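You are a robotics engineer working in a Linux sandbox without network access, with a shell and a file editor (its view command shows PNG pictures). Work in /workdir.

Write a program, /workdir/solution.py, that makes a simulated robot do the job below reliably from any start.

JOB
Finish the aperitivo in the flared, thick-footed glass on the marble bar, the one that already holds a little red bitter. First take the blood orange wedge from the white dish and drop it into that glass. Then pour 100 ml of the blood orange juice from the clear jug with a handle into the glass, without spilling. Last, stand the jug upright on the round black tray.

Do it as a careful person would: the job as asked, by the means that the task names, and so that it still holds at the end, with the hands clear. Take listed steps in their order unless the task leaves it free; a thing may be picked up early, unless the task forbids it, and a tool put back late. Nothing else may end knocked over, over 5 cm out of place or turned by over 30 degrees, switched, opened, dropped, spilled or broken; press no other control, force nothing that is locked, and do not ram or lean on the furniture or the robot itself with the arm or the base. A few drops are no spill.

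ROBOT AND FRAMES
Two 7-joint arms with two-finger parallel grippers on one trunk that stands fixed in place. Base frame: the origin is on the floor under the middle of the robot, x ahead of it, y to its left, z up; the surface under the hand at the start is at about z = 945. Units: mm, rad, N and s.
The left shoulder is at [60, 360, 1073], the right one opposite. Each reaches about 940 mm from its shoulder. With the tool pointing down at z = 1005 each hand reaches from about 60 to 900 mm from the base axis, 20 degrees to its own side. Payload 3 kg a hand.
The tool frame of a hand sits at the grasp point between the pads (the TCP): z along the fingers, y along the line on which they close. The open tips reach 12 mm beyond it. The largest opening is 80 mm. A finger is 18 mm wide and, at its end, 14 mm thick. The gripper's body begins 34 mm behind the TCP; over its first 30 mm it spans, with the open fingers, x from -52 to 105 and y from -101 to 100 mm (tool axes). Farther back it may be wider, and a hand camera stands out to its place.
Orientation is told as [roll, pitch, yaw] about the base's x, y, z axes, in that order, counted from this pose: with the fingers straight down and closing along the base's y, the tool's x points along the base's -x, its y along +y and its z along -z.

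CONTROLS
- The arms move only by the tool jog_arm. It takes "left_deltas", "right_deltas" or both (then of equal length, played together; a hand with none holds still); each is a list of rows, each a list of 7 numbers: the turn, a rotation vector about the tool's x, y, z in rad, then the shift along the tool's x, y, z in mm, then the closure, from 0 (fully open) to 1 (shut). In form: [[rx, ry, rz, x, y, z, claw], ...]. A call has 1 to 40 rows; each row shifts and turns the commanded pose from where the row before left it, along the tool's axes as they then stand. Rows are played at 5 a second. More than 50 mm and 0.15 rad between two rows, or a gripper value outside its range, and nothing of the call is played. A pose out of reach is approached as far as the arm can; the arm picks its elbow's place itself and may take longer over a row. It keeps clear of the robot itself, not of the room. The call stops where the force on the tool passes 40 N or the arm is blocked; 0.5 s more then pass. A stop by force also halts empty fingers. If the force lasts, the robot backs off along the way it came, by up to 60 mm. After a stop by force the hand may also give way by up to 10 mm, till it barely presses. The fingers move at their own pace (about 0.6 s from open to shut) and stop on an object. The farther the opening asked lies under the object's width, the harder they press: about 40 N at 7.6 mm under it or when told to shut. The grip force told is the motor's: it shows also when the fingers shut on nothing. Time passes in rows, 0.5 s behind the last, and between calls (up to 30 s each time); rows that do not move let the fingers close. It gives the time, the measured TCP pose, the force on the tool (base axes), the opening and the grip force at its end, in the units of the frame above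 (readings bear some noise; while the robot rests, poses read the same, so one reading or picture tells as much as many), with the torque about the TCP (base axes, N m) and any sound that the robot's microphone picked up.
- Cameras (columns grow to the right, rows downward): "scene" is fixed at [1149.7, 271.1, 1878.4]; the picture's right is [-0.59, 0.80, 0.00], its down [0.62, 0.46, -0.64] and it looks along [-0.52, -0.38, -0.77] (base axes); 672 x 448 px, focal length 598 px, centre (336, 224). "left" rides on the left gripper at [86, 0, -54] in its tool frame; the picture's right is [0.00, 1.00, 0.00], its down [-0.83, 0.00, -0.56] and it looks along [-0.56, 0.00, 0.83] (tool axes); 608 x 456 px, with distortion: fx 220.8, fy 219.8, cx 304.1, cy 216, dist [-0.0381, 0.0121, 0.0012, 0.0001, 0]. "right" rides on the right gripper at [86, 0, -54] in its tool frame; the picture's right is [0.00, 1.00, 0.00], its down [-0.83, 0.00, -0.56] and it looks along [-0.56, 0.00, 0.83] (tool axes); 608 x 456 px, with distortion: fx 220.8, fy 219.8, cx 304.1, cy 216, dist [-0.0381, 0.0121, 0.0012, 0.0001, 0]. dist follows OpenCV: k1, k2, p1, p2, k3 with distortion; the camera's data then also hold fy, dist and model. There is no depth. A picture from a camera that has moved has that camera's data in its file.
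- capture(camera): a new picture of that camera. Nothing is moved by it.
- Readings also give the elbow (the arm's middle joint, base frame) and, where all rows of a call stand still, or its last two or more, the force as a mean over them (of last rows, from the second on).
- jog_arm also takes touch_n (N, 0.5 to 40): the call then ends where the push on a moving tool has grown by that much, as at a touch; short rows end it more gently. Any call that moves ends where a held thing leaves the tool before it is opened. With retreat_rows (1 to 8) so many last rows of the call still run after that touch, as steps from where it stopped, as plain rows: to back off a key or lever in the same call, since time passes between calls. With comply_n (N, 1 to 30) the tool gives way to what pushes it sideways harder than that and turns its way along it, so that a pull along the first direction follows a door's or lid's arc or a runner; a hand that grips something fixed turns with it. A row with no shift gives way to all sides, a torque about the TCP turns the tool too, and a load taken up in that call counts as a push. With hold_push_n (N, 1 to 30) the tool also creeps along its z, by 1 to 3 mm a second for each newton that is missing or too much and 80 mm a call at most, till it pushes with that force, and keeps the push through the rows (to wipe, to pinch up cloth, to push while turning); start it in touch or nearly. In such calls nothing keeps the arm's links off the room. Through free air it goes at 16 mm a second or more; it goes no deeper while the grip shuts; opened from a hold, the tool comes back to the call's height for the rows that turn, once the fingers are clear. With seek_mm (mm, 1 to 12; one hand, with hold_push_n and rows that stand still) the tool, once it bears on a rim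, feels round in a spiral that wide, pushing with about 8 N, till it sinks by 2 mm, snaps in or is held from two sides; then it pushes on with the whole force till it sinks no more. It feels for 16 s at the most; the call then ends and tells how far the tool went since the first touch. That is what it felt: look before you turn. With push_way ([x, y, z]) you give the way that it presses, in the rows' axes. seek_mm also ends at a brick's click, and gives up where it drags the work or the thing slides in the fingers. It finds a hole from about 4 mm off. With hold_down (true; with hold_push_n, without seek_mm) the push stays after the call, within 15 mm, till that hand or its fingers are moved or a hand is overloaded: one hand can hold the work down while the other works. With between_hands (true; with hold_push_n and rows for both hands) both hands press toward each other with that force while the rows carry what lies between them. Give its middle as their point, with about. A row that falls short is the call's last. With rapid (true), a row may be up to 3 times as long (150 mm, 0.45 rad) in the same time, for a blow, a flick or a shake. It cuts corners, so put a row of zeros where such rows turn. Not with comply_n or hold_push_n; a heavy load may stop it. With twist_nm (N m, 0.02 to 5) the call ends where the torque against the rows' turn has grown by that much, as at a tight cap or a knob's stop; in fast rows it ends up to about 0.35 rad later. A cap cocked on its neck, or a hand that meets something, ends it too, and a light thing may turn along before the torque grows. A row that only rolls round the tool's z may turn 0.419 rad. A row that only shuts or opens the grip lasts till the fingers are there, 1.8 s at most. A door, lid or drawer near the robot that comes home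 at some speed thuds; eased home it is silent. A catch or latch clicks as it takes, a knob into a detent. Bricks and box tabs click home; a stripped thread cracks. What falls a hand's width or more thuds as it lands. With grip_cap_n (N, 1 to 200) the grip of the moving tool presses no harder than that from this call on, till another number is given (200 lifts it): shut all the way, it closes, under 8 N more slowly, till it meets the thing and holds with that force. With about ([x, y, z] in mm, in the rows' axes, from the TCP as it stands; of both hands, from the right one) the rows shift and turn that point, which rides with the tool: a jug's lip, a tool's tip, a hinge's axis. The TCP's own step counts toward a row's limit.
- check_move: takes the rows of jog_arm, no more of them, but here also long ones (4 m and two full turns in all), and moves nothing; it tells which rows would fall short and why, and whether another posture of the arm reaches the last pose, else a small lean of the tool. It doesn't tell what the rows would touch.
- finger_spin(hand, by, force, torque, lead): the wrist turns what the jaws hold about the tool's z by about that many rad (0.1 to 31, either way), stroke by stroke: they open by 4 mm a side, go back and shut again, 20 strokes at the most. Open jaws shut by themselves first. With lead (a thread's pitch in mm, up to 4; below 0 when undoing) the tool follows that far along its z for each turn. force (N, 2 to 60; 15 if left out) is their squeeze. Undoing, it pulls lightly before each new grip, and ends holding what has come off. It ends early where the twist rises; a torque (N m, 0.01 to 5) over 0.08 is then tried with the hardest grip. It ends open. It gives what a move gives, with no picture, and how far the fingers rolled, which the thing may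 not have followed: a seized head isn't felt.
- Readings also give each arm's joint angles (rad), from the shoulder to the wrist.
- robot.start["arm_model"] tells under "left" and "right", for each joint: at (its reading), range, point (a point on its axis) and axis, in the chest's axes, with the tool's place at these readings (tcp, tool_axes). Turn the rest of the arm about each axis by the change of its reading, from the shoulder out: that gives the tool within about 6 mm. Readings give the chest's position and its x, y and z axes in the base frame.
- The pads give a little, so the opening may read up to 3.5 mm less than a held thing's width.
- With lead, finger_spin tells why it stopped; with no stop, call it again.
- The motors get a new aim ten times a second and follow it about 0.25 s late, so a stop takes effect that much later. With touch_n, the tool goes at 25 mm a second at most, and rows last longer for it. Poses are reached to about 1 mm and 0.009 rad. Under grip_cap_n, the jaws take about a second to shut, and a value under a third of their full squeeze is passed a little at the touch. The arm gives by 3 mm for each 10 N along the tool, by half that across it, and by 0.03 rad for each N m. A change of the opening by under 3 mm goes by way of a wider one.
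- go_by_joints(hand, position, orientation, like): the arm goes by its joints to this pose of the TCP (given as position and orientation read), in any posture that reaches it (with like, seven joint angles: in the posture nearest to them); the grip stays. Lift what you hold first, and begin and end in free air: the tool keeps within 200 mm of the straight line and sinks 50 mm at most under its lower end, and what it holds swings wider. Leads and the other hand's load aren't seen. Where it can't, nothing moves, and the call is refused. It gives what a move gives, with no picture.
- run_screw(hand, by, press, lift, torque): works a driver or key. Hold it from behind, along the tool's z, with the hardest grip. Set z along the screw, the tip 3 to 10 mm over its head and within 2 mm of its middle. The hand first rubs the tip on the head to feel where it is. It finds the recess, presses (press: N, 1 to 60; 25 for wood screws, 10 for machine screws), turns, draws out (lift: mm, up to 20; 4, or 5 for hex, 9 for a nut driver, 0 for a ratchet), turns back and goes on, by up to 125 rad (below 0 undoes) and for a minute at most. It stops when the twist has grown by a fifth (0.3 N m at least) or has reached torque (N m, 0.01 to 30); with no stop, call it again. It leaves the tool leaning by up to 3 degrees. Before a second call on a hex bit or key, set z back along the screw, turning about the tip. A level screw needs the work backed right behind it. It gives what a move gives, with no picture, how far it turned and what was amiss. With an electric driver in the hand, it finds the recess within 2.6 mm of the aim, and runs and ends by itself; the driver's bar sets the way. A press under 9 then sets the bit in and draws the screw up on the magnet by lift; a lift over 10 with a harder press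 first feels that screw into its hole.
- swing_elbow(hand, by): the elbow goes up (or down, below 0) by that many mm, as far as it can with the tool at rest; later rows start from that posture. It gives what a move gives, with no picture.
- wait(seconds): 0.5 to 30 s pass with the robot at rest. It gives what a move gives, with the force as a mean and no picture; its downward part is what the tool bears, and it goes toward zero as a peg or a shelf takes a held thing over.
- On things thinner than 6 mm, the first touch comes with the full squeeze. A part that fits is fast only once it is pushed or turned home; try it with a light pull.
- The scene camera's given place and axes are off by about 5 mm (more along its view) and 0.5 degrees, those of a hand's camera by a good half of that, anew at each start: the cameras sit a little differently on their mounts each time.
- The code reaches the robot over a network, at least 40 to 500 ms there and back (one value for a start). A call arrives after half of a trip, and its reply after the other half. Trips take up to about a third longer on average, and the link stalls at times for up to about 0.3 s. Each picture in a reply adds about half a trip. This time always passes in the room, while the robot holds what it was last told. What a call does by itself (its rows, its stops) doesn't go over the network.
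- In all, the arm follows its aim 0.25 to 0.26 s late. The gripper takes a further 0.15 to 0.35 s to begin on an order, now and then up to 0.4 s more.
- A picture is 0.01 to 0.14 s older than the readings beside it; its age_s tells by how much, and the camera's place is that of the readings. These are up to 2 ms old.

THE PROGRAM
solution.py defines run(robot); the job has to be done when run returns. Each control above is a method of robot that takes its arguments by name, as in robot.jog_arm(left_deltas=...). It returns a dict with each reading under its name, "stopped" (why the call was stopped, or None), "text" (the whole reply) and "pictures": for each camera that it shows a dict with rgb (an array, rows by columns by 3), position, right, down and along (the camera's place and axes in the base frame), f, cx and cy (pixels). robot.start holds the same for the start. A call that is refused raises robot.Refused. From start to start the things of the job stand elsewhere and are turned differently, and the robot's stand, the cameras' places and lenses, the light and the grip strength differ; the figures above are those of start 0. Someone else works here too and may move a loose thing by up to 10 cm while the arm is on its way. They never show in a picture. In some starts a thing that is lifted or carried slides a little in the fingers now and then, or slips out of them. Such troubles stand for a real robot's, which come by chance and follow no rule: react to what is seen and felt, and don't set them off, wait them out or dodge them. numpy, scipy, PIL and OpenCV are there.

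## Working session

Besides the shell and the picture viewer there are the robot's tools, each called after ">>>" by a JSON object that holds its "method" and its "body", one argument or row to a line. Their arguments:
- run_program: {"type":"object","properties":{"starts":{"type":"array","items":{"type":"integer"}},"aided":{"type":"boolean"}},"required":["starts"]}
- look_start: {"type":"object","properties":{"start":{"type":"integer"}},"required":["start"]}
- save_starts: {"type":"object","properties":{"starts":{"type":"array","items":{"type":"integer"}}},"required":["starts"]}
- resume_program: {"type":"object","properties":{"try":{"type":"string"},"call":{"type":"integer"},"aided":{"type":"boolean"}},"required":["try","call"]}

Start 0 reads:
time: 0.0
left_position: [471.6, 113.7, 1357.2]
left_orientation: [0.0, 0.0, 0.0]
left_contact_force: [0.4, 0.1, -0.2]
left_moment: [0.01, -0.01, -0.03]
left_opening: 80.0
left_finger_force: 0.1
left_joint angles: [0.415, -0.147, 0.108, 1.489, 0.016, 1.798, 0.525]
left_elbow: [90.6, 339.1, 1397.2]
right_position: [545.9, -235.6, 1360.5]
right_orientation: [0.0, 0.0, 0.0]
right_contact_force: [-0.3, 0.2, -0.7]
right_moment: [0.0, -0.02, 0.01]
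right_opening: 79.9
right_finger_force: 0.1
right_joint angles: [0.159, -0.066, 0.086, 1.391, 0.005, 1.817, 0.246]
right_elbow: [117.5, -343.9, 1394.7]
chest position: [-0.3, -0.0, 1073.1]
chest axes: [[1.0, -0.0002, 0.0], [0.0002, 1.0, 0.0], [0.0, 0.0, 1.0]]
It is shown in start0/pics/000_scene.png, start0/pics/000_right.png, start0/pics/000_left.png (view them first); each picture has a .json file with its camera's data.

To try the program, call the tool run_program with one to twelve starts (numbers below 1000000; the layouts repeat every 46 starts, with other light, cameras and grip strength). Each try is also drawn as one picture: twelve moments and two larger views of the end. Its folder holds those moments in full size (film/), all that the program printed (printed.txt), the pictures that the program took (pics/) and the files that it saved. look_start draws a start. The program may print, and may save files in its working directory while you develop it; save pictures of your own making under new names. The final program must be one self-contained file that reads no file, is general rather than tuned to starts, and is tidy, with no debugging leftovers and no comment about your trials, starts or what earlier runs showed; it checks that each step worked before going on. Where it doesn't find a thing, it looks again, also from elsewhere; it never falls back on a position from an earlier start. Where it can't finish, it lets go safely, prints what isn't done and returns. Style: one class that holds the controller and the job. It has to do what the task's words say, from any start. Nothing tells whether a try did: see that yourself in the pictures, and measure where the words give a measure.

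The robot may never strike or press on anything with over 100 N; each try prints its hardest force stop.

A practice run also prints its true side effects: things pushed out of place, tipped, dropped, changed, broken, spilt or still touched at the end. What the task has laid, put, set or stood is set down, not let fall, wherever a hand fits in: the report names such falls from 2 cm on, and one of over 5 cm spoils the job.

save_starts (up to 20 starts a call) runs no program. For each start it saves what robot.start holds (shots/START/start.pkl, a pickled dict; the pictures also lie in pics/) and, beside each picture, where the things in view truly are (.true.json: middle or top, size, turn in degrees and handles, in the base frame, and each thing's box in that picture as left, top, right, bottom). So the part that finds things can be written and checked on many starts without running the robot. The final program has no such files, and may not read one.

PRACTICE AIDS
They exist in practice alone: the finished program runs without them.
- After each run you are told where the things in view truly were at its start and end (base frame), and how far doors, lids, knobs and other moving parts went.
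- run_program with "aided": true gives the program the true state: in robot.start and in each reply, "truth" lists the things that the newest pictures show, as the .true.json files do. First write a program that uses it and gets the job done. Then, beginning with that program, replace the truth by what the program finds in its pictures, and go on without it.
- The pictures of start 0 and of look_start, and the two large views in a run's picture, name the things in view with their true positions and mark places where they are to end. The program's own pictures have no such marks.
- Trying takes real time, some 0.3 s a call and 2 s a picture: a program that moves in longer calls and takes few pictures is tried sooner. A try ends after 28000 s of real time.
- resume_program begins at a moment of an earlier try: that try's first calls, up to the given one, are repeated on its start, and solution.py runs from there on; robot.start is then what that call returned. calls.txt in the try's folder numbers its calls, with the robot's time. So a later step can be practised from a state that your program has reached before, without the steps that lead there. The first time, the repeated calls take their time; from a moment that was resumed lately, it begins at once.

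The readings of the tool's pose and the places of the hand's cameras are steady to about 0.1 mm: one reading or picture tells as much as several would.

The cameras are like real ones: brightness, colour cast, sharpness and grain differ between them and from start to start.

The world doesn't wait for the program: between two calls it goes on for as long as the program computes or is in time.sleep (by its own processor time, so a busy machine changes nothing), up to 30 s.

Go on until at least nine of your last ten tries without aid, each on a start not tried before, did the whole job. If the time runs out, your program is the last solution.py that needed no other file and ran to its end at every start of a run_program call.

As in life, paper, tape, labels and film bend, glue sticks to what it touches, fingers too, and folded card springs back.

```bash
cd /workdir; ls -laR . | head -50; cat start0/pics/*.json; nproc; free -g; python3 -c "import cv2, scipy, numpy; print(cv2.__version__, scipy.__version__, numpy.__version__)"; pip list 2>/dev/null
```

```text
.:
total 16
drwxr-xr-x  4 agent agent 4096 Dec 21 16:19 .
drwxr-xr-x 22 root  root  4096 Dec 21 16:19 ..
drwxr-xr-x  2 agent agent 4096 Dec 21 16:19 pics
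drwxr-xr-x  3 agent agent 4096 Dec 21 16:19 start0

./pics:
total 8
drwxr-xr-x 2 agent agent 4096 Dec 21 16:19 .
drwxr-xr-x 4 agent agent 4096 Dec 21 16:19 ..

./start0:
total 12
drwxr-xr-x 3 agent agent 4096 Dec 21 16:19 .
drwxr-xr-x 4 agent agent 4096 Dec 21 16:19 ..
drwxr-xr-x 2 agent agent 4096 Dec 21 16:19 pics

./start0/pics:
total 1076
drwxr-xr-x 2 agent agent   4096 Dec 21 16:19 .
drwxr-xr-x 3 agent agent   4096 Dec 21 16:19 ..
-rw-r--r-- 1 agent agent    269 Jan  1  1970 000_left.json
-rw-r--r-- 1 agent agent 340789 Jan  1  1970 000_left.png
-rw-r--r-- 1 agent agent    272 Jan  1  1970 000_right.json
-rw-r--r-- 1 agent agent 312724 Jan  1  1970 000_right.png
-rw-r--r-- 1 agent agent    194 Jan  1  1970 000_scene.json
-rw-r--r-- 1 agent agent 420408 Jan  1  1970 000_scene.png
{"position": [386.4, 113.7, 1411.3], "right": [0.0013, 1.0, 0.0011], "down": [0.827, -0.0017, 0.5622], "along": [0.5622, 0.0003, -0.827], "f": 220.8, "cx": 304.1, "cy": 216.0, "fy": 219.8, "dist": [-0.0381, 0.0121, 0.0012, 0.0001, 0], "model": "radial", "age_s": 0.105}{"position": [459.7, -235.1, 1414.4], "right": [0.0012, 1.0, 0.0016], "down": [0.8271, -0.0019, 0.5619], "along": [0.5619, 0.0006, -0.8272], "f": 220.8, "cx": 304.1, "cy": 216.0, "fy": 219.8, "dist": [-0.0381, 0.0121, 0.0012, 0.0001, 0], "model": "radial", "age_s": 0.113}{"position": [1149.7, 271.1, 1878.4], "right": [-0.5946, 0.804, 0.0], "down": [0.6158, 0.4553, -0.643], "along": [-0.517, -0.3823, -0.7658], "f": 598.1, "cx": 336.0, "cy": 224.0, "age_s": 0.121}2
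               total        used        free      shared  buff/cache   available
Mem:               3           0           3           0           0           3
Swap:              0           0           0
4.12.0 1.16.1 2.3.5
```

View /workdir/start0/pics/000_scene.png

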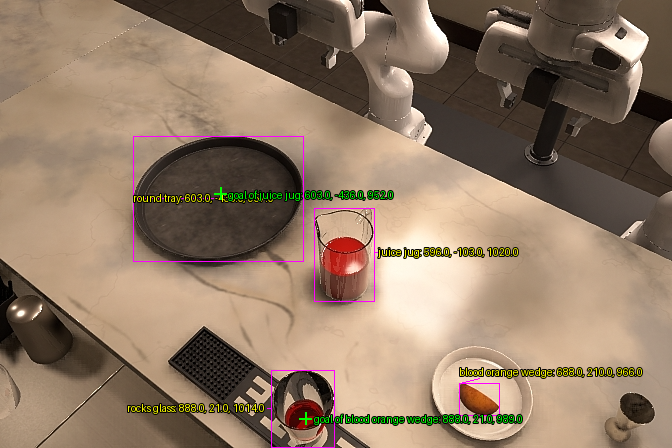

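View /workdir/start0/pics/000_right.png

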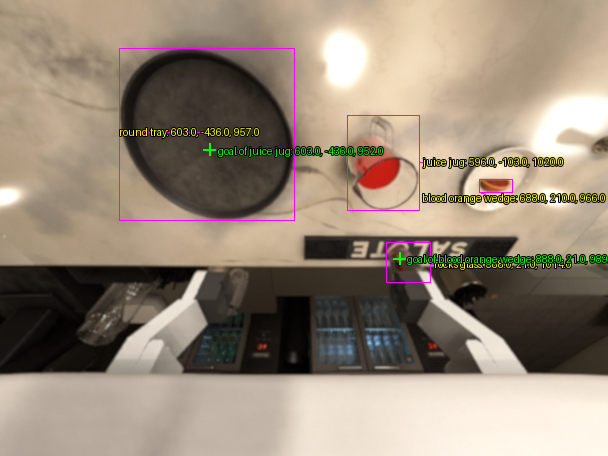

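View /workdir/start0/pics/000_left.png

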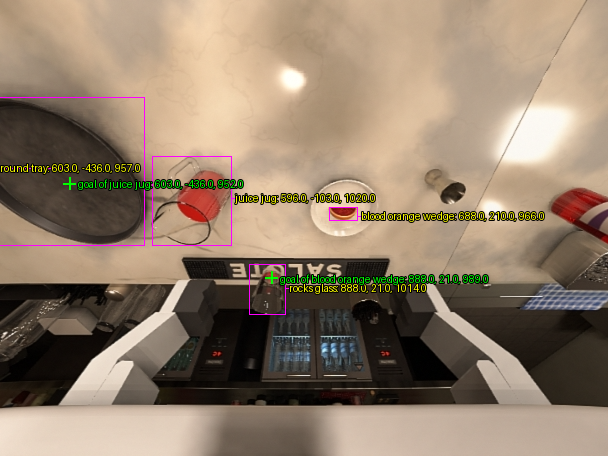

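>>> {"method": "save_starts", "body": {
  "starts": [0,1,2,3,4,5,6,7,8,9,10,11,12,13,14,15,16,17,18,19]
}}

```text
shots/0: start.pkl, pics/000_scene.true.json, pics/000_right.true.json, pics/000_left.true.json
shots/1: start.pkl, pics/000_scene.true.json, pics/000_right.true.json, pics/000_left.true.json
shots/2: start.pkl, pics/000_scene.true.json, pics/000_right.true.json, pics/000_left.true.json
shots/3: start.pkl, pics/000_scene.true.json, pics/000_right.true.json, pics/000_left.true.json
shots/4: start.pkl, pics/000_scene.true.json, pics/000_right.true.json, pics/000_left.true.json
shots/5: start.pkl, pics/000_scene.true.json, pics/000_right.true.json, pics/000_left.true.json
shots/6: start.pkl, pics/000_scene.true.json, pics/000_right.true.json, pics/000_left.true.json
shots/7: start.pkl, pics/000_scene.true.json, pics/000_right.true.json, pics/000_left.true.json
shots/8: start.pkl, pics/000_scene.true.json, pics/000_right.true.json, pics/000_left.true.json
shots/9: start.pkl, pics/000_scene.true.json, pics/000_right.true.json, pics/000_left.true.json
shots/10: start.pkl, pics/000_scene.true.json, pics/000_right.true.json, pics/000_left.true.json
shots/11: start.pkl, pics/000_scene.true.json, pics/000_right.true.json, pics/000_left.true.json
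shots/12: start.pkl, pics/000_scene.true.json, pics/000_right.true.json, pics/000_left.true.json
shots/13: start.pkl, pics/000_scene.true.json, pics/000_right.true.json, pics/000_left.true.json
shots/14: start.pkl, pics/000_scene.true.json, pics/000_right.true.json, pics/000_left.true.json
shots/15: start.pkl, pics/000_scene.true.json, pics/000_right.true.json, pics/000_left.true.json
shots/16: start.pkl, pics/000_scene.true.json, pics/000_right.true.json, pics/000_left.true.json
shots/17: start.pkl, pics/000_scene.true.json, pics/000_right.true.json, pics/000_left.true.json
shots/18: start.pkl, pics/000_scene.true.json, pics/000_right.true.json, pics/000_left.true.json
shots/19: start.pkl, pics/000_scene.true.json, pics/000_right.true.json, pics/000_left.true.json
```

```bash
cd /workdir; ls shots/0 shots/0/pics; cat shots/0/pics/*.true.json; python3 -c "
import pickle
d=pickle.load(open('shots/0/start.pkl','rb'))
for k,v in d.items():
    if k=='pictures':
        for c,p in v.items(): print(c,{a:(b if a!='rgb' else b.shape) for a,b in p.items()})
    else: print(k,repr(v))
"
```

```text
shots/0:
pics
start.pkl

shots/0/pics:
000_left.json
000_left.png
000_left.true.json
000_right.json
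000_right.png
000_right.true.json
000_scene.json
000_scene.png
000_scene.true.json
{"time_s": 0.0, "things": [{"name": "blood orange wedge", "centre": [688.0, 210.0, 966.0], "size": [70.0, 33.0, 31.0], "yaw": -90.0, "tilt": 0, "foot_top_z": [950.0, 981.0], "box": [329, 207, 357, 220]}, {"name": "rocks glass", "centre": [888.0, 21.0, 1014.0], "size": [89.0, 89.0, 115.0], "yaw": -118.0, "tilt": 0, "foot_top_z": [957.0, 1072.0], "box": [249, 264, 285, 314]}, {"name": "juice jug", "centre": [596.0, -103.0, 1020.0], "size": [142.0, 94.0, 150.0], "yaw": 6.0, "tilt": 0, "foot_top_z": [945.0, 1095.0], "handles": [[534.0, -110.0, 1027.0]], "box": [152, 156, 231, 245]}, {"name": "round tray", "centre": [603.0, -436.0, 957.0], "size": [350.0, 350.0, 24.0], "yaw": 163.0, "tilt": 0, "foot_top_z": [945.0, 969.0], "box": [-22, 97, 144, 245]}]}{"time_s": 0.0, "things": [{"name": "blood orange wedge", "centre": [688.0, 210.0, 966.0], "size": [70.0, 33.0, 31.0], "yaw": -90.0, "tilt": 0, "foot_top_z": [950.0, 981.0], "box": [479, 179, 512, 192]}, {"name": "rocks glass", "centre": [888.0, 21.0, 1014.0], "size": [89.0, 89.0, 115.0], "yaw": -118.0, "tilt": 0, "foot_top_z": [957.0, 1072.0], "box": [386, 242, 430, 282]}, {"name": "juice jug", "centre": [596.0, -103.0, 1020.0], "size": [142.0, 94.0, 150.0], "yaw": 6.0, "tilt": 0, "foot_top_z": [945.0, 1095.0], "handles": [[534.0, -110.0, 1027.0]], "box": [347, 115, 419, 210]}, {"name": "round tray", "centre": [603.0, -436.0, 957.0], "size": [350.0, 350.0, 24.0], "yaw": 163.0, "tilt": 0, "foot_top_z": [945.0, 969.0], "box": [119, 48, 294, 220]}]}{"time_s": 0.0, "things": [{"name": "blood orange wedge", "centre": [688.0, 210.0, 966.0], "size": [70.0, 33.0, 31.0], "yaw": -90.0, "tilt": 0, "foot_top_z": [950.0, 981.0], "box": [459, 383, 499, 415]},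 {"name": "rocks glass", "centre": [888.0, 21.0, 1014.0], "size": [89.0, 89.0, 115.0], "yaw": -118.0, "tilt": 0, "foot_top_z": [957.0, 1072.0], "box": [271, 370, 334, 447]}, {"name": "juice jug", "centre": [596.0, -103.0, 1020.0], "size": [142.0, 94.0, 150.0], "yaw": 6.0, "tilt": 0, "foot_top_z": [945.0, 1095.0], "handles": [[534.0, -110.0, 1027.0]], "box": [314, 208, 374, 301]}, {"name": "round tray", "centre": [603.0, -436.0, 957.0], "size": [350.0, 350.0, 24.0], "yaw": 163.0, "tilt": 0, "foot_top_z": [945.0, 969.0], "box": [133, 136, 303, 261]}]}stopped None
text 'time: 0.0\nleft_position: [471.6, 113.7, 1357.2]\nleft_orientation: [0.0, 0.0, 0.0]\nleft_contact_force: [0.4, 0.1, -0.2]\nleft_moment: [0.01, -0.01, -0.03]\nleft_opening: 80.0\nleft_finger_force: 0.1\nleft_joint angles: [0.415, -0.147, 0.108, 1.489, 0.016, 1.798, 0.525]\nleft_elbow: [90.6, 339.1, 1397.2]\nright_position: [545.9, -235.6, 1360.5]\nright_orientation: [0.0, 0.0, 0.0]\nright_contact_force: [-0.3, 0.2, -0.7]\nright_moment: [0.0, -0.02, 0.01]\nright_opening: 79.9\nright_finger_force: 0.1\nright_joint angles: [0.159, -0.066, 0.086, 1.391, 0.005, 1.817, 0.246]\nright_elbow: [117.5, -343.9, 1394.7]\nchest position: [-0.3, -0.0, 1073.1]\nchest axes: [[1.0, -0.0002, 0.0], [0.0002, 1.0, 0.0], [0.0, 0.0, 1.0]]'
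time 0.0
left_position [471.6, 113.7, 1357.2]
left_orientation [0.0, 0.0, 0.0]
left_contact_force [0.4, 0.1, -0.2]
left_moment [0.01, -0.01, -0.03]
left_opening 80.0
left_finger_force 0.1
left_joint angles [0.415, -0.147, 0.108, 1.489, 0.016, 1.798, 0.525]
left_elbow [90.6, 339.1, 1397.2]
right_position [545.9, -235.6, 1360.5]
right_orientation [0.0, 0.0, 0.0]
right_contact_force [-0.3, 0.2, -0.7]
right_moment [0.0, -0.02, 0.01]
right_opening 79.9
right_finger_force 0.1
right_joint angles [0.159, -0.066, 0.086, 1.391, 0.005, 1.817, 0.246]
right_elbow [117.5, -343.9, 1394.7]
chest position [-0.3, -0.0, 1073.1]
chest axes [[1.0, -0.0002, 0.0], [0.0002, 1.0, 0.0], [0.0, 0.0, 1.0]]
scene {'position': array([1149.7,  271.1, 1878.4]), 'right': array([-0.5946,  0.804 ,  0.    ]), 'down': array([ 0.6158,  0.4553, -0.643 ]), 'along': array([-0.517 , -0.3823, -0.7658]), 'f': 598.1, 'cx': 336.0, 'cy': 224.0, 'age_s': 0.121, 'rgb': (448, 672, 3)}
right {'position': array([ 459.7, -235.1, 1414.4]), 'right': array([0.0012, 1.    , 0.0016]), 'down': array([ 0.8271, -0.0019,  0.5619]), 'along': array([ 5.619e-01,  6.000e-04, -8.272e-01]), 'f': 220.8, 'cx': 304.1, 'cy': 216.0, 'fy': 219.8, 'dist': array([-0.0381,  0.0121,  0.0012,  0.0001,  0.    ]), 'model': 'radial', 'age_s': 0.113, 'rgb': (456, 608, 3)}
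left {'position': array([ 386.4,  113.7, 1411.3]), 'right': array([0.0013, 1.    , 0.0011]), 'down': array([ 0.827 , -0.0017,  0.5622]), 'along': array([ 5.622e-01,  3.000e-04, -8.270e-01]), 'f': 220.8, 'cx': 304.1, 'cy': 216.0, 'fy': 219.8, 'dist': array([-0.0381,  0.0121,  0.0012,  0.0001,  0.    ]), 'model': 'radial', 'age_s': 0.105, 'rgb': (456, 608, 3)}
arm_model {'left': {'at': [0.41452, -0.14626, 0.10856, 1.48946, 0.01623, 1.79751, 0.52534], 'range': [[-2.86234, 2.86234], [-1.72788, 1.72788], [-2.86234, 2.86234], [0.10472, 3.03687], [-2.86234, 2.86234], [-0.57596, 3.12414], [-3.64774, 2.07694]], 'point': [[60.0, 360.0, 0.0], [60.0, 360.0, 0.0], [17.9, 378.5, 312.6], [88.5, 337.7, 324.6], [395.5, 158.1, 491.3], [395.5, 158.1, 491.3], [471.6, 113.9, 384.3]], 'axis': [[0.0, 0.0, -1.0], [0.4028, 0.9153, 0.0], [0.1333, -0.0587, -0.9893], [0.4986, 0.8667, 0.0158], [-0.8429, 0.4889, -0.2247], [0.5018, 0.865, 0.0], [0.0, 0.0001, 1.0]], 'slides': [False, False, False, False, False, False, False], 'tcp': [471.6, 113.9, 284.3], 'tool_axes': [[-1.0, 0.0003, 0.0], [0.0003, 1.0, -0.0001], [0.0, -0.0001, -1.0]]}, 'right': {'at': [0.15917, -0.06702, 0.08604, 1.39155, 0.00593, 1.81689, 0.24679], 'range': [[-2.86234, 2.86234], [-1.72788, 1.72788], [-2.86234, 2.86234], [0.10472, 3.03687], [-2.86234, 2.86234], [-0.57596, 3.12414], [-3.64774, 2.07694]], 'point': [[60.0, -360.0, 0.0], [60.0, -360.0, 0.0], [39.1, -363.4, 315.3], [118.9, -343.3, 320.8], [460.5, -256.9, 494.4], [460.5, -256.9, 494.4], [545.8, -235.4, 387.4]], 'axis': [[0.0, 0.0, 1.0], [-0.1586, 0.9873, 0.0], [-0.0661, -0.0106, 0.9978], [-0.2427, 0.9701, -0.0058], [0.9405, 0.2368, 0.2436], [-0.2441, 0.9697, 0.0], [0.0, 0.0, -1.0]], 'slides': [False, False, False, False, False, False, False], 'tcp': [545.8, -235.4, 287.4],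 'tool_axes': [[-1.0, 0.0001, 0.0], [0.0001, 1.0, 0.0], [0.0, 0.0, -1.0]]}}
```

>>> {"method": "save_starts", "body": {
  "starts": [20,21,22,23,24,25,26,27,28,29,30,31,32,33,34,35,36,37,38,39]
}}

```text
shots/20: start.pkl, pics/000_scene.true.json, pics/000_right.true.json, pics/000_left.true.json
shots/21: start.pkl, pics/000_scene.true.json, pics/000_right.true.json, pics/000_left.true.json
shots/22: start.pkl, pics/000_scene.true.json, pics/000_right.true.json, pics/000_left.true.json
shots/23: start.pkl, pics/000_scene.true.json, pics/000_right.true.json, pics/000_left.true.json
shots/24: start.pkl, pics/000_scene.true.json, pics/000_right.true.json, pics/000_left.true.json
shots/25: start.pkl, pics/000_scene.true.json, pics/000_right.true.json, pics/000_left.true.json
shots/26: start.pkl, pics/000_scene.true.json, pics/000_right.true.json, pics/000_left.true.json
shots/27: start.pkl, pics/000_scene.true.json, pics/000_right.true.json, pics/000_left.true.json
shots/28: start.pkl, pics/000_scene.true.json, pics/000_right.true.json, pics/000_left.true.json
shots/29: start.pkl, pics/000_scene.true.json, pics/000_right.true.json, pics/000_left.true.json
shots/30: start.pkl, pics/000_scene.true.json, pics/000_right.true.json, pics/000_left.true.json
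shots/31: start.pkl, pics/000_scene.true.json, pics/000_right.true.json, pics/000_left.true.json
shots/32: start.pkl, pics/000_scene.true.json, pics/000_right.true.json, pics/000_left.true.json
shots/33: start.pkl, pics/000_scene.true.json, pics/000_right.true.json, pics/000_left.true.json
shots/34: start.pkl, pics/000_scene.true.json, pics/000_right.true.json, pics/000_left.true.json
shots/35: start.pkl, pics/000_scene.true.json, pics/000_right.true.json, pics/000_left.true.json
shots/36: start.pkl, pics/000_scene.true.json, pics/000_right.true.json, pics/000_left.true.json
shots/37: start.pkl, pics/000_scene.true.json, pics/000_right.true.json, pics/000_left.true.json
shots/38: start.pkl, pics/000_scene.true.json, pics/000_right.true.json, pics/000_left.true.json
shots/39: start.pkl, pics/000_scene.true.json, pics/000_right.true.json, pics/000_left.true.json
```

>>> {"method": "save_starts", "body": {
  "starts": [40,41,42,43,44,45,46,47,48,49,50,51,52,53,54,55,56,57,58,59]
}}

```text
shots/40: start.pkl, pics/000_scene.true.json, pics/000_right.true.json, pics/000_left.true.json
shots/41: start.pkl, pics/000_scene.true.json, pics/000_right.true.json, pics/000_left.true.json
shots/42: start.pkl, pics/000_scene.true.json, pics/000_right.true.json, pics/000_left.true.json
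shots/43: start.pkl, pics/000_scene.true.json, pics/000_right.true.json, pics/000_left.true.json
shots/44: start.pkl, pics/000_scene.true.json, pics/000_right.true.json, pics/000_left.true.json
shots/45: start.pkl, pics/000_scene.true.json, pics/000_right.true.json, pics/000_left.true.json
shots/46: start.pkl, pics/000_scene.true.json, pics/000_right.true.json, pics/000_left.true.json
shots/47: start.pkl, pics/000_scene.true.json, pics/000_right.true.json, pics/000_left.true.json
shots/48: start.pkl, pics/000_scene.true.json, pics/000_right.true.json, pics/000_left.true.json
shots/49: start.pkl, pics/000_scene.true.json, pics/000_right.true.json, pics/000_left.true.json
shots/50: start.pkl, pics/000_scene.true.json, pics/000_right.true.json, pics/000_left.true.json
shots/51: start.pkl, pics/000_scene.true.json, pics/000_right.true.json, pics/000_left.true.json
shots/52: start.pkl, pics/000_scene.true.json, pics/000_right.true.json, pics/000_left.true.json
shots/53: start.pkl, pics/000_scene.true.json, pics/000_right.true.json, pics/000_left.true.json
shots/54: start.pkl, pics/000_scene.true.json, pics/000_right.true.json, pics/000_left.true.json
shots/55: start.pkl, pics/000_scene.true.json, pics/000_right.true.json, pics/000_left.true.json
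shots/56: start.pkl, pics/000_scene.true.json, pics/000_right.true.json, pics/000_left.true.json
shots/57: start.pkl, pics/000_scene.true.json, pics/000_right.true.json, pics/000_left.true.json
shots/58: start.pkl, pics/000_scene.true.json, pics/000_right.true.json, pics/000_left.true.json
shots/59: start.pkl, pics/000_scene.true.json, pics/000_right.true.json, pics/000_left.true.json
```

```bash
cd /workdir; mkdir -p dev; cat > dev/tr.py <<'E'
import json,pickle,numpy as np
def truth(s):
    T={}
    for c in ['scene','left','right']:
        for t in json.load(open(f'/workdir/shots/{s}/pics/000_{c}.true.json'))['things']:
            T.setdefault(t['name'],t)
    return T
def start(s): return pickle.load(open(f'/workdir/shots/{s}/start.pkl','rb'))
E
cd dev; python3 -c "
from tr import *
for s in range(60):
    T=truth(s); d=start(s)
    o=f'{s:2d} '
    for n in ['blood orange wedge','rocks glass','juice jug','round tray']:
        t=T.get(n)
        if t is None: o+=' NONE |'; continue
        o+=' %4d %4d %4d y%4d %s|'%(*t['centre'],t['yaw'],'x'.join('%d'%v for v in t['size']))
    print(o, [n for n in T if n not in ['blood orange wedge','rocks glass','juice jug','round tray']])
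for s in range(60):
    d=start(s);T=truth(s)
    print(s,d['left_position'],d['right_position'],d['chest position'],d['pictures']['scene']['position'],d['pictures']['scene']['f'],d['pictures']['left']['f'],T['juice jug']['foot_top_z'], d['left_orientation'])
"
```

```text
 0   688  210  966 y -90 70x33x31|  888   21 1014 y-118 89x89x115|  596 -103 1020 y   6 142x94x150|  603 -436  957 y 163 350x350x24| []
 1   627  265  966 y -90 70x33x31|  888   21 1014 y-118 89x89x115|  473   82 1020 y  58 142x94x150|  563 -376  957 y  93 350x350x24| ['garnish dish', 'jigger']
 2   677  346  966 y -90 70x33x31|  938   71 1014 y-118 89x89x115|  606   79 1020 y  50 142x94x150|  553 -372  957 y-110 350x350x24| ['garnish dish', 'jigger']
 3   626   84  966 y -90 70x33x31|  888  -29 1014 y-118 89x89x115|  780 -202 1020 y  88 142x94x150|  542 -528  957 y-120 350x350x24| ['jigger']
 4   488  260  966 y -90 70x33x31|  888   71 1014 y-118 89x89x115|  713   74 1020 y -90 142x94x150|  621 -300  957 y  14 350x350x24| ['garnish dish', 'jigger']
 5   627  327  966 y -90 70x33x31|  888   21 1014 y-118 89x89x115|  631  124 1020 y 106 142x94x150|  551 -206  957 y 153 350x350x24| ['garnish dish']
 6   668  210  966 y -90 70x33x31|  888   21 1014 y-118 89x89x115|  661  -79 1020 y-105 142x94x150|  477 -423  957 y-130 350x350x24| ['garnish dish', 'jigger']
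 7   577  220  966 y -90 70x33x31|  838  -29 1014 y-118 89x89x115|  679    0 1020 y-141 142x94x150|  497 -434  957 y -89 350x350x24| ['garnish dish', 'jigger']
 8   474  210  966 y -90 70x33x31|  888   21 1014 y-118 89x89x115|  664  -20 1020 y  78 142x94x150|  483 -294  957 y   0 350x350x24| ['garnish dish']
 9   626  445  966 y -90 70x33x31|  888   71 1014 y-118 89x89x115|  555  242 1020 y 120 142x94x150|  607 -109  957 y  92 350x350x24| []
10   486  210  966 y -90 70x33x31|  888   21 1014 y-118 89x89x115|  627  -31 1020 y -22 142x94x150|  490 -309  957 y-175 350x350x24| ['garnish dish', 'jigger']
11   626  361  966 y -90 70x33x31|  888   71 1014 y-118 89x89x115|  702   83 1020 y  50 142x94x150|  498 -337  957 y-171 350x350x24| []
12   626  293  966 y -90 70x33x31|  888   21 1014 y-118 89x89x115|  505   75 1020 y  68 142x94x150|  479 -436  957 y 138 350x350x24| ['garnish dish']
13   627   79  966 y -90 70x33x31|  888   71 1014 y-118 89x89x115|  472 -104 1020 y -47 142x94x150|  570 -481  957 y -90 350x350x24| []
14   534  160  966 y -90 70x33x31|  838  -29 1014 y-118 89x89x115|  471 -112 1020 y  15 142x94x150|  415 -412  957 y  -6 350x350x24| ['garnish dish', 'jigger']
15   626  246  966 y -90 70x33x31|  888   21 1014 y-118 89x89x115|  711   68 1020 y  88 142x94x150|  528 -338  957 y -44 350x350x24| []
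16   564  160  966 y -90 70x33x31|  888  -29 1014 y-118 89x89x115|  600  -18 1020 y 129 142x94x150|  484 -470  957 y 140 350x350x24| []
17   626  302  966 y -90 70x33x31|  888   71 1014 y-118 89x89x115|  505  -19 1020 y-113 142x94x150|  514 -423  957 y -67 350x350x24| ['garnish dish']
18   539  210  966 y -90 70x33x31|  838   21 1014 y-118 89x89x115|  458  -74 1020 y-165 142x94x150|  446 -377  957 y  10 350x350x24| ['garnish dish']
19   627  428  966 y -90 70x33x31|  888   71 1014 y-118 89x89x115|  721  177 1020 y-159 142x94x150|  466 -282  957 y  79 350x350x24| []
20   493  260  966 y -90 70x33x31|  838   71 1014 y-118 89x89x115|  656  124 1020 y -78 142x94x150|  567 -307  957 y-174 350x350x24| []
21   627  346  966 y -90 70x33x31|  888   71 1014 y-118 89x89x115|  676  109 1020 y-122 142x94x150|  549 -263  957 y -21 350x350x24| ['garnish dish', 'jigger']
22   549  160  966 y -90 70x33x31|  888  -29 1014 y-118 89x89x115|  723  -98 1020 y  66 142x94x150|  573 -504  957 y  24 350x350x24| ['garnish dish']
23   626  142  966 y -90 70x33x31|  888   21 1014 y-118 89x89x115|  562 -121 1020 y  -2 142x94x150|  561 -478  957 y  -1 350x350x24| ['jigger', 'garnish dish']
24   626  344  966 y -90 70x33x31|  888  -29 1014 y-118 89x89x115|  627  126 1020 y  -7 142x94x150|  546 -196  957 y-136 350x350x24| ['garnish dish', 'jigger']
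25   577   78  966 y -90 70x33x31|  838   71 1014 y-118 89x89x115|  541 -111 1020 y-140 142x94x150|  421 -421  957 y -91 350x350x24| ['jigger', 'garnish dish']
26   474  210  966 y -90 70x33x31|  888   21 1014 y-118 89x89x115|  520    6 1020 y-115 142x94x150|  552 -386  957 y  41 350x350x24| []
27   577   69  966 y -90 70x33x31|  838  -29 1014 y-118 89x89x115|  554 -109 1020 y-114 142x94x150|  525 -526  957 y-160 350x350x24| ['garnish dish', 'jigger']
28   707  210  966 y -90 70x33x31|  888   21 1014 y-118 89x89x115|  485   74 1020 y   1 142x94x150|  571 -367  957 y -62 350x350x24| []
29   576  219  966 y -90 70x33x31|  838   71 1014 y-118 89x89x115|  677   60 1020 y-162 142x94x150|  422 -267  957 y 139 350x350x24| ['garnish dish', 'jigger']
30   627  385  966 y -90 70x33x31|  888   21 1014 y-118 89x89x115|  634  207 1020 y 137 142x94x150|  564 -312  957 y-150 350x350x24| []
31   627  286  966 y -90 70x33x31|  888   21 1014 y-118 89x89x115|  514   23 1020 y -37 142x94x150|  612 -364  957 y 104 350x350x24| []
32   626  366  966 y -90 70x33x31|  888   21 1014 y-118 89x89x115|  629   38 1020 y-172 142x94x150|  533 -256  957 y-177 350x350x24| ['garnish dish']
33   626  295  966 y -90 70x33x31|  888   71 1014 y-118 89x89x115|  711   -8 1020 y  -8 142x94x150|  522 -395  957 y 155 350x350x24| ['garnish dish']
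34   626   21  966 y -90 70x33x31|  888   21 1014 y-118 89x89x115|  669 -238 1020 y -34 142x94x150|  570 -539  957 y -90 350x350x24| ['jigger', 'garnish dish']
35   622  260  966 y -90 70x33x31|  838   71 1014 y-118 89x89x115|  399   52 1020 y  18 142x94x150|  541 -274  957 y  87 350x350x24| ['garnish dish', 'jigger']
36   677  400  966 y -90 70x33x31|  938   71 1014 y-118 89x89x115|  526  137 1020 y 165 142x94x150|  652 -363  957 y -79 350x350x24| []
37   645  210  966 y -90 70x33x31|  838   21 1014 y-118 89x89x115|  583   43 1020 y 178 142x94x150|  421 -315  957 y -95 350x350x24| ['jigger', 'garnish dish']
38   576  224  966 y -90 70x33x31|  838   71 1014 y-118 89x89x115|  546  -57 1020 y -88 142x94x150|  416 -379  957 y 162 350x350x24| ['garnish dish', 'jigger']
39   677  210  966 y -90 70x33x31|  938   71 1014 y-118 89x89x115|  562  -30 1020 y  82 142x94x150|  618 -393  957 y  87 350x350x24| []
40   525  160  966 y -90 70x33x31|  888  -29 1014 y-118 89x89x115|  477 -150 1020 y  44 142x94x150|  525 -484  957 y -62 350x350x24| ['garnish dish', 'jigger']
41   626   -3  966 y -90 70x33x31|  888  -29 1014 y-118 89x89x115|  681 -242 1020 y-131 142x94x150|  570 -563  957 y -90 350x350x24| ['jigger', 'garnish dish']
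42   576  143  966 y -90 70x33x31|  838   21 1014 y-118 89x89x115|  628  -60 1020 y  48 142x94x150|  562 -397  957 y -88 350x350x24| []
43   647  210  966 y -90 70x33x31|  838   21 1014 y-118 89x89x115|  571   10 1020 y 153 142x94x150|  448 -417  957 y  75 350x350x24| []
44   626   40  966 y -90 70x33x31|  888   21 1014 y-118 89x89x115|  672 -125 1020 y  17 142x94x150|  594 -463  957 y  87 350x350x24| []
45   488  260  966 y -90 70x33x31|  888   71 1014 y-118 89x89x115|  562   59 1020 y-121 142x94x150|  553 -377  957 y 114 350x350x24| ['garnish dish']
46   687  210  966 y -90 70x33x31|  888   21 1014 y-118 89x89x115|  596 -103 1020 y   6 142x94x150|  603 -436  957 y 163 350x350x24| []
47   627  265  966 y -90 70x33x31|  888   21 1014 y-118 89x89x115|  473   82 1020 y  58 142x94x150|  563 -376  957 y  93 350x350x24| ['garnish dish', 'jigger']
48   677  346  966 y -90 70x33x31|  938   71 1014 y-118 89x89x115|  606   79 1020 y  50 142x94x150|  553 -372  957 y-110 350x350x24| []
49   627   84  966 y -90 70x33x31|  888  -29 1014 y-118 89x89x115|  780 -202 1020 y  88 142x94x150|  542 -528  957 y-120 350x350x24| ['jigger', 'garnish dish']
50   489  260  966 y -90 70x33x31|  888   71 1014 y-118 89x89x115|  713   74 1020 y -90 142x94x150|  621 -300  957 y  14 350x350x24| ['garnish dish']
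51   627  327  966 y -90 70x33x31|  888   21 1014 y-118 89x89x115|  631  124 1020 y 106 142x94x150|  551 -206  957 y 153 350x350x24| ['garnish dish']
52   668  210  966 y -90 70x33x31|  888   21 1014 y-118 89x89x115|  661  -79 1020 y-105 142x94x150|  477 -423  957 y-130 350x350x24| ['garnish dish', 'jigger']
53   577  220  966 y -90 70x33x31|  838  -29 1014 y-118 89x89x115|  679    0 1020 y-141 142x94x150|  497 -434  957 y -89 350x350x24| ['garnish dish', 'jigger']
54   473  210  966 y -90 70x33x31|  888   21 1014 y-118 89x89x115|  664  -20 1020 y  78 142x94x150|  483 -294  957 y   0 350x350x24| ['garnish dish', 'jigger']
55   627  445  966 y -90 70x33x31|  888   71 1014 y-118 89x89x115|  555  242 1020 y 120 142x94x150|  607 -109  957 y  92 350x350x24| []
56   487  210  966 y -90 70x33x31|  888   21 1014 y-118 89x89x115|  627  -31 1020 y -22 142x94x150|  490 -309  957 y-175 350x350x24| ['garnish dish', 'jigger']
57   627  361  966 y -90 70x33x31|  888   71 1014 y-118 89x89x115|  702   83 1020 y  50 142x94x150|  498 -337  957 y-171 350x350x24| ['garnish dish', 'jigger']
58   626  293  966 y -90 70x33x31|  888   21 1014 y-118 89x89x115|  505   75 1020 y  68 142x94x150|  479 -436  957 y 138 350x350x24| []
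59   627   79  966 y -90 70x33x31|  888   71 1014 y-118 89x89x115|  472 -104 1020 y -47 142x94x150|  570 -481  957 y -90 350x350x24| ['jigger', 'garnish dish']
0 [471.6, 113.7, 1357.2] [545.9, -235.6, 1360.5] [-0.3, -0.0, 1073.1] [1149.7  271.1 1878.4] 598.1 220.8 [945.0, 1095.0] [0.0, 0.0, 0.0]
1 [424.9, 234.3, 1321.0] [463.7, -142.9, 1362.2] [-0.1, 0.0, 1072.9] [1171.1 -122.2 1945.2] 512.3 220.8 [945.0, 1095.0] [0.0, 0.0, 0.0]
2 [518.2, 293.9, 1305.2] [466.4, -133.7, 1311.6] [-0.0, -0.0, 1073.1] [ 977.6  625.  1781.1] 476.0 220.8 [945.0, 1095.0] [0.0, 0.0, 0.0]
3 [467.8, 129.7, 1384.3] [413.4, -254.0, 1393.1] [0.1, -0.1, 1073.0] [1082.  -737.2 1931.8] 362.9 220.8 [945.0, 1095.0] [0.0, 0.0, 0.0]
4 [448.9, 184.3, 1321.8] [440.3, -203.8, 1382.0] [-0.0, 0.1, 1072.9] [1314.1 -160.8 1829.3] 543.0 220.8 [945.0, 1095.0] [0.0, 0.0, 0.0]
5 [511.1, 281.5, 1357.9] [463.7, -142.6, 1393.9] [0.2, 0.0, 1073.1] [1246.8  156.7 1852.4] 528.5 220.8 [945.0, 1095.0] [0.0, 0.0, 0.0]
6 [448.4, 185.5, 1311.3] [519.4, -283.6, 1314.1] [-0.1, -0.3, 1073.2] [1281.2 -670.8 1682.9] 485.6 220.8 [945.0, 1095.0] [0.0, 0.0, 0.0]
7 [452.7, 174.1, 1331.3] [510.3, -304.2, 1391.4] [0.1, 0.2, 1073.0] [ 809.9  418.4 1879.8] 471.2 220.8 [945.0, 1095.0] [0.0, 0.0, 0.0]
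8 [515.6, 171.3, 1351.1] [388.4, -133.0, 1406.2] [-0.0, 0.0, 1073.0] [ 994.8  412.7 1848.5] 520.2 220.8 [945.0, 1095.0] [0.0, 0.0, 0.0]
9 [381.9, 299.1, 1383.9] [399.6, -93.4, 1393.3] [0.1, -0.1, 1072.9] [ 900.   794.3 1717.3] 449.9 220.8 [945.0, 1095.0] [0.0, 0.0, 0.0]
10 [443.3, 196.6, 1334.1] [442.2, -199.7, 1349.5] [0.1, 0.0, 1073.0] [ 883.3 -829.3 2236.8] 583.9 220.8 [945.0, 1095.0] [0.0, 0.0, 0.0]
11 [408.5, 261.1, 1409.2] [473.8, -203.6, 1328.0] [-0.1, -0.0, 1072.9] [ 942.6  587.1 1816.4] 466.0 220.8 [945.0, 1095.0] [0.0, 0.0, 0.0]
12 [496.2, 196.1, 1366.7] [475.9, -219.4, 1326.3] [-0.1, 0.0, 1072.9] [1266.4   69.2 1901. ] 563.4 220.8 [945.0, 1095.0] [0.0, 0.0, 0.0]
13 [401.6, 84.6, 1400.0] [482.9, -328.6, 1387.4] [0.2, 0.0, 1073.2] [ 983.7 -797.7 1867.9] 375.8 220.8 [945.0, 1095.0] [0.0, 0.0, 0.0]
14 [455.1, 168.4, 1383.4] [408.9, -261.3, 1396.0] [-0.0, -0.1, 1073.1] [1121.7  316.7 1666.5] 507.0 220.8 [945.0, 1095.0] [0.0, 0.0, 0.0]
15 [460.8, 151.5, 1399.4] [447.9, -186.5, 1395.6] [0.1, -0.3, 1073.1] [1146.6 -336.4 1963.3] 486.1 220.8 [945.0, 1095.0] [0.0, 0.0, 0.0]
16 [398.7, 98.0, 1393.6] [454.6, -300.2, 1356.7] [0.1, -0.0, 1073.1] [ 764.7  381.7 1898.3] 478.1 220.8 [945.0, 1095.0] [0.0, 0.0, 0.0]
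17 [482.2, 240.3, 1354.8] [459.2, -233.5, 1311.2] [-0.2, 0.0, 1073.0] [ 865.9 -787.4 1929. ] 366.6 220.8 [945.0, 1095.0] [0.0, 0.0, 0.0]
18 [449.7, 182.0, 1389.5] [466.5, -293.1, 1407.9] [0.0, 0.1, 1073.1] [ 542.8 -770.8 1889.2] 401.5 220.8 [945.0, 1095.0] [0.0, 0.0, 0.0]
19 [409.7, 259.7, 1401.7] [524.4, -169.4, 1340.6] [0.0, -0.1, 1073.1] [1082.8  371.5 1935.8] 504.9 220.8 [945.0, 1095.0] [0.0, 0.001, 0.0]
20 [441.5, 200.9, 1408.6] [462.5, -147.4, 1390.9] [0.1, 0.1, 1073.0] [1163.2 -204.8 1906.3] 526.6 220.8 [945.0, 1095.0] [0.0, 0.0, 0.0]
21 [543.7, 272.0, 1317.3] [497.1, -143.5, 1353.2] [-0.1, 0.0, 1073.0] [1131.6 -514.2 1856.1] 456.3 220.8 [945.0, 1095.0] [0.0, 0.0, 0.0]
22 [457.7, 160.7, 1392.3] [457.7, -295.6, 1375.6] [-0.1, 0.1, 1073.0] [ 731.5  567.  1755.9] 497.0 220.8 [945.0, 1095.0] [0.0, 0.0, 0.0]
23 [458.1, 160.0, 1364.0] [461.4, -236.7, 1378.5] [0.1, -0.0, 1073.0] [1069.9 -574.4 1944.2] 404.5 220.8 [945.0, 1095.0] [0.0, 0.0, 0.0]
24 [604.7, 280.8, 1303.4] [494.8, -177.9, 1353.4] [-0.0, 0.0, 1073.0] [ 974.1 -458.2 1953.4] 424.8 220.8 [945.0, 1095.0] [0.0, 0.0, 0.0]
25 [492.0, 175.5, 1351.6] [492.1, -248.7, 1305.7] [-0.1, 0.1, 1072.9] [1130.6  236.3 1730. ] 545.0 220.8 [945.0, 1095.0] [0.0, 0.0, 0.0]
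26 [439.9, 204.6, 1404.0] [418.0, -246.4, 1390.2] [0.2, 0.1, 1072.9] [ 863.9 -814.1 1922.6] 356.3 220.8 [945.0, 1095.0] [0.0, 0.0, 0.0]
27 [482.3, 54.7, 1338.1] [437.5, -273.2, 1361.7] [-0.2, 0.0, 1072.9] [ 827.9  356.2 1833.9] 516.7 220.8 [945.0, 1095.0] [0.0, 0.0, 0.0]
28 [462.1, 147.5, 1378.7] [455.9, -165.9, 1331.1] [0.0, 0.1, 1073.3] [1222.4 -391.6 1898.5] 466.2 220.8 [945.0, 1095.0] [0.0, 0.0, 0.0]
29 [512.5, 240.6, 1366.0] [456.4, -165.3, 1335.7] [-0.1, -0.0, 1073.0] [1109.   512.8 2105.3] 615.4 220.8 [945.0, 1095.0] [0.0, 0.0, 0.0]
30 [500.8, 326.7, 1403.7] [472.0, -112.0, 1379.0] [-0.1, -0.0, 1073.0] [ 849.   749.7 1739.1] 470.6 220.8 [945.0, 1095.0] [0.0, 0.0, 0.0]
31 [446.6, 189.8, 1407.5] [461.9, -224.0, 1366.7] [-0.0, -0.0, 1072.9] [ 776.9 -898.5 1788. ] 375.2 220.8 [945.0, 1095.0] [0.0, 0.0, 0.0]
32 [528.8, 233.4, 1327.1] [469.4, -122.5, 1363.0] [0.0, -0.1, 1073.0] [ 819.3 -582.4 1903.9] 417.0 220.8 [945.0, 1095.0] [0.0, 0.0, 0.0]
33 [453.0, 173.8, 1354.1] [431.7, -221.4, 1392.7] [0.1, -0.1, 1072.9] [ 721.3  617.6 1810. ] 437.8 220.8 [945.0, 1095.0] [0.0, 0.0, 0.0]
34 [475.0, 98.5, 1344.5] [484.7, -347.7, 1395.7] [-0.0, 0.0, 1073.1] [1198.9 -200.4 1910.8] 507.3 220.8 [945.0, 1095.0] [0.0, 0.0, 0.0]
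35 [485.6, 262.4, 1366.9] [489.2, -200.6, 1338.5] [0.1, -0.1, 1073.1] [ 968.5  490.1 1767.9] 526.6 220.8 [945.0, 1095.0] [0.0, 0.0, 0.0]
36 [439.1, 206.3, 1363.4] [520.1, -206.5, 1355.2] [-0.1, 0.1, 1073.0] [ 645.9  774.  1800. ] 442.2 220.8 [945.0, 1095.0] [0.0, 0.0, 0.0]
37 [502.1, 231.6, 1355.5] [499.7, -216.4, 1302.5] [-0.0, 0.3, 1072.9] [1084.  -229.3 1878.6] 512.6 220.8 [945.0, 1095.0] [0.0, 0.0, 0.0]
38 [435.1, 214.5, 1340.6] [452.8, -173.5, 1366.8] [0.1, 0.1, 1073.3] [ 965.2 -578.5 1916.4] 415.4 220.8 [945.0, 1095.0] [0.0, 0.0, 0.0]
39 [445.0, 192.9, 1394.6] [456.3, -165.2, 1378.4] [0.2, 0.0, 1073.0] [ 603.1  643.4 1654.6] 484.1 220.8 [945.0, 1095.0] [0.0, 0.0, 0.0]
40 [476.3, 91.9, 1311.7] [509.9, -343.6, 1346.5] [0.1, -0.1, 1072.9] [1060.2 -887.2 2299.5] 514.9 220.8 [945.0, 1095.0] [0.0, 0.0, 0.0]
41 [481.4, 60.4, 1302.1] [485.5, -350.8, 1352.6] [-0.0, 0.0, 1073.0] [1206.1 -194.  1901.5] 508.1 220.8 [945.0, 1095.0] [0.0, 0.0, 0.0]
42 [458.2, 159.7, 1404.1] [447.9, -186.6, 1383.2] [0.0, -0.1, 1073.0] [ 869.8  520.9 1675.5] 528.6 220.8 [945.0, 1095.0] [0.0, 0.0, 0.0]
43 [388.9, 131.4, 1407.0] [617.0, -323.5, 1302.7] [-0.1, -0.2, 1073.2] [ 718.8  523.  1789. ] 443.6 220.8 [945.0, 1095.0] [0.0, -0.001, 0.0]
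44 [402.6, 79.2, 1403.1] [561.3, -364.1, 1306.0] [0.0, 0.1, 1073.1] [1200.3  443.7 2090.9] 615.4 220.8 [945.0, 1095.0] [0.0, 0.0, 0.0]
45 [567.8, 231.8, 1340.8] [460.0, -153.9, 1378.2] [0.1, 0.1, 1073.0] [1365.7 -915.6 1982. ] 597.5 220.8 [945.0, 1095.0] [0.0, 0.0, 0.0]
46 [472.8, 109.0, 1373.7] [479.5, -270.7, 1410.8] [-0.2, 0.1, 1072.9] [1207.5 -148.3 1987.3] 546.8 220.8 [945.0, 1095.0] [0.0, 0.0, 0.0]
47 [488.9, 218.0, 1316.7] [584.2, -251.4, 1331.0] [0.2, 0.0, 1072.9] [ 921.6  831.1 2005.8] 615.4 220.8 [945.0, 1095.0] [0.0, 0.0, 0.0]
48 [424.2, 235.3, 1399.8] [517.7, -226.5, 1358.5] [0.0, 0.0, 1072.8] [1192.2  423.2 1836.6] 566.8 220.8 [945.0, 1095.0] [0.0, 0.0, 0.0]
49 [472.8, 108.6, 1335.4] [437.1, -333.4, 1305.0] [0.1, 0.0, 1072.8] [1030.8   93.6 1968.5] 513.6 220.8 [945.0, 1095.0] [0.0, 0.0, 0.0]
50 [453.8, 171.9, 1362.3] [566.4, -263.6, 1340.3] [-0.0, -0.0, 1072.9] [ 897.   412.4 1943.2] 550.9 220.8 [945.0, 1095.0] [0.0, 0.0, 0.0]
51 [544.3, 239.4, 1360.5] [550.6, -124.5, 1319.2] [-0.2, 0.0, 1073.2] [1355.9 -268.6 2215.7] 615.4 220.8 [945.0, 1095.0] [0.0, 0.0, 0.0]
52 [495.4, 162.5, 1326.0] [437.8, -208.8, 1343.3] [-0.0, -0.0, 1073.0] [ 877.3 -873.1 1839.5] 392.9 220.8 [945.0, 1095.0] [0.001, 0.0, 0.0]
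53 [509.8, 184.8, 1340.0] [427.4, -229.9, 1370.1] [0.1, 0.0, 1073.1] [  886.9 -1013.6  2125.8] 544.8 220.8 [945.0, 1095.0] [0.0, 0.0, 0.0]
54 [502.8, 200.9, 1323.2] [459.3, -156.3, 1359.7] [0.0, 0.0, 1073.2] [ 964.3  558.  1723.2] 589.9 220.8 [945.0, 1095.0] [0.0, 0.0, 0.0]
55 [430.7, 315.3, 1396.3] [406.6, -55.9, 1363.8] [0.1, -0.0, 1073.0] [ 393.9  865.1 1631.6] 450.5 220.8 [945.0, 1095.0] [0.0, 0.0, 0.0]
56 [525.1, 189.8, 1317.0] [500.3, -203.9, 1373.4] [0.1, -0.1, 1073.0] [1246.5 -380.4 1820.6] 580.5 220.8 [945.0, 1095.0] [0.0, 0.0, 0.0]
57 [507.1, 294.3, 1317.8] [394.3, -113.5, 1406.0] [0.2, -0.1, 1073.0] [1203.8 -259.2 1925.4] 544.8 220.8 [945.0, 1095.0] [0.0, 0.0, 0.0]
58 [456.7, 164.1, 1370.1] [445.8, -191.1, 1369.6] [-0.1, -0.3, 1073.0] [ 689.3  681.3 1720.6] 442.6 220.8 [945.0, 1095.0] [0.0, 0.0, 0.0]
59 [472.3, 111.0, 1367.9] [553.0, -278.7, 1317.6] [0.1, 0.1, 1073.1] [1252.4 -309.  1868.2] 571.5 220.8 [945.0, 1095.0] [0.0, 0.0, 0.0]
```

```bash
cd /workdir/dev; cat > mont.py <<'E'
from PIL import Image, ImageDraw
import sys
def mont(files,out,cols=3,scale=1.0,labels=None):
    ims=[Image.open(f).convert('RGB') if isinstance(f,str) else Image.fromarray(f) for f in files]
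    ims=[i.resize((int(i.width*scale),int(i.height*scale)),Image.LANCZOS) for i in ims]
    w=max(i.width for i in ims);h=max(i.height for i in ims)
    rows=(len(ims)+cols-1)//cols
    M=Image.new('RGB',(w*cols,h*rows))
    for k,i in enumerate(ims):
        if labels: ImageDraw.Draw(i).text((3,3),str(labels[k]),fill=(0,255,0))
        M.paste(i,((k%cols)*w,(k//cols)*h))
    M.save(out)
E
python3 -c "
from mont import *
for k in range(4):
    r=list(range(12*k,12*k+12))
    mont([f'../shots/{s}/pics/000_scene.png' for s in r],f'm{k}.png',3,0.9,r)
"
```

```text
(no output)
```

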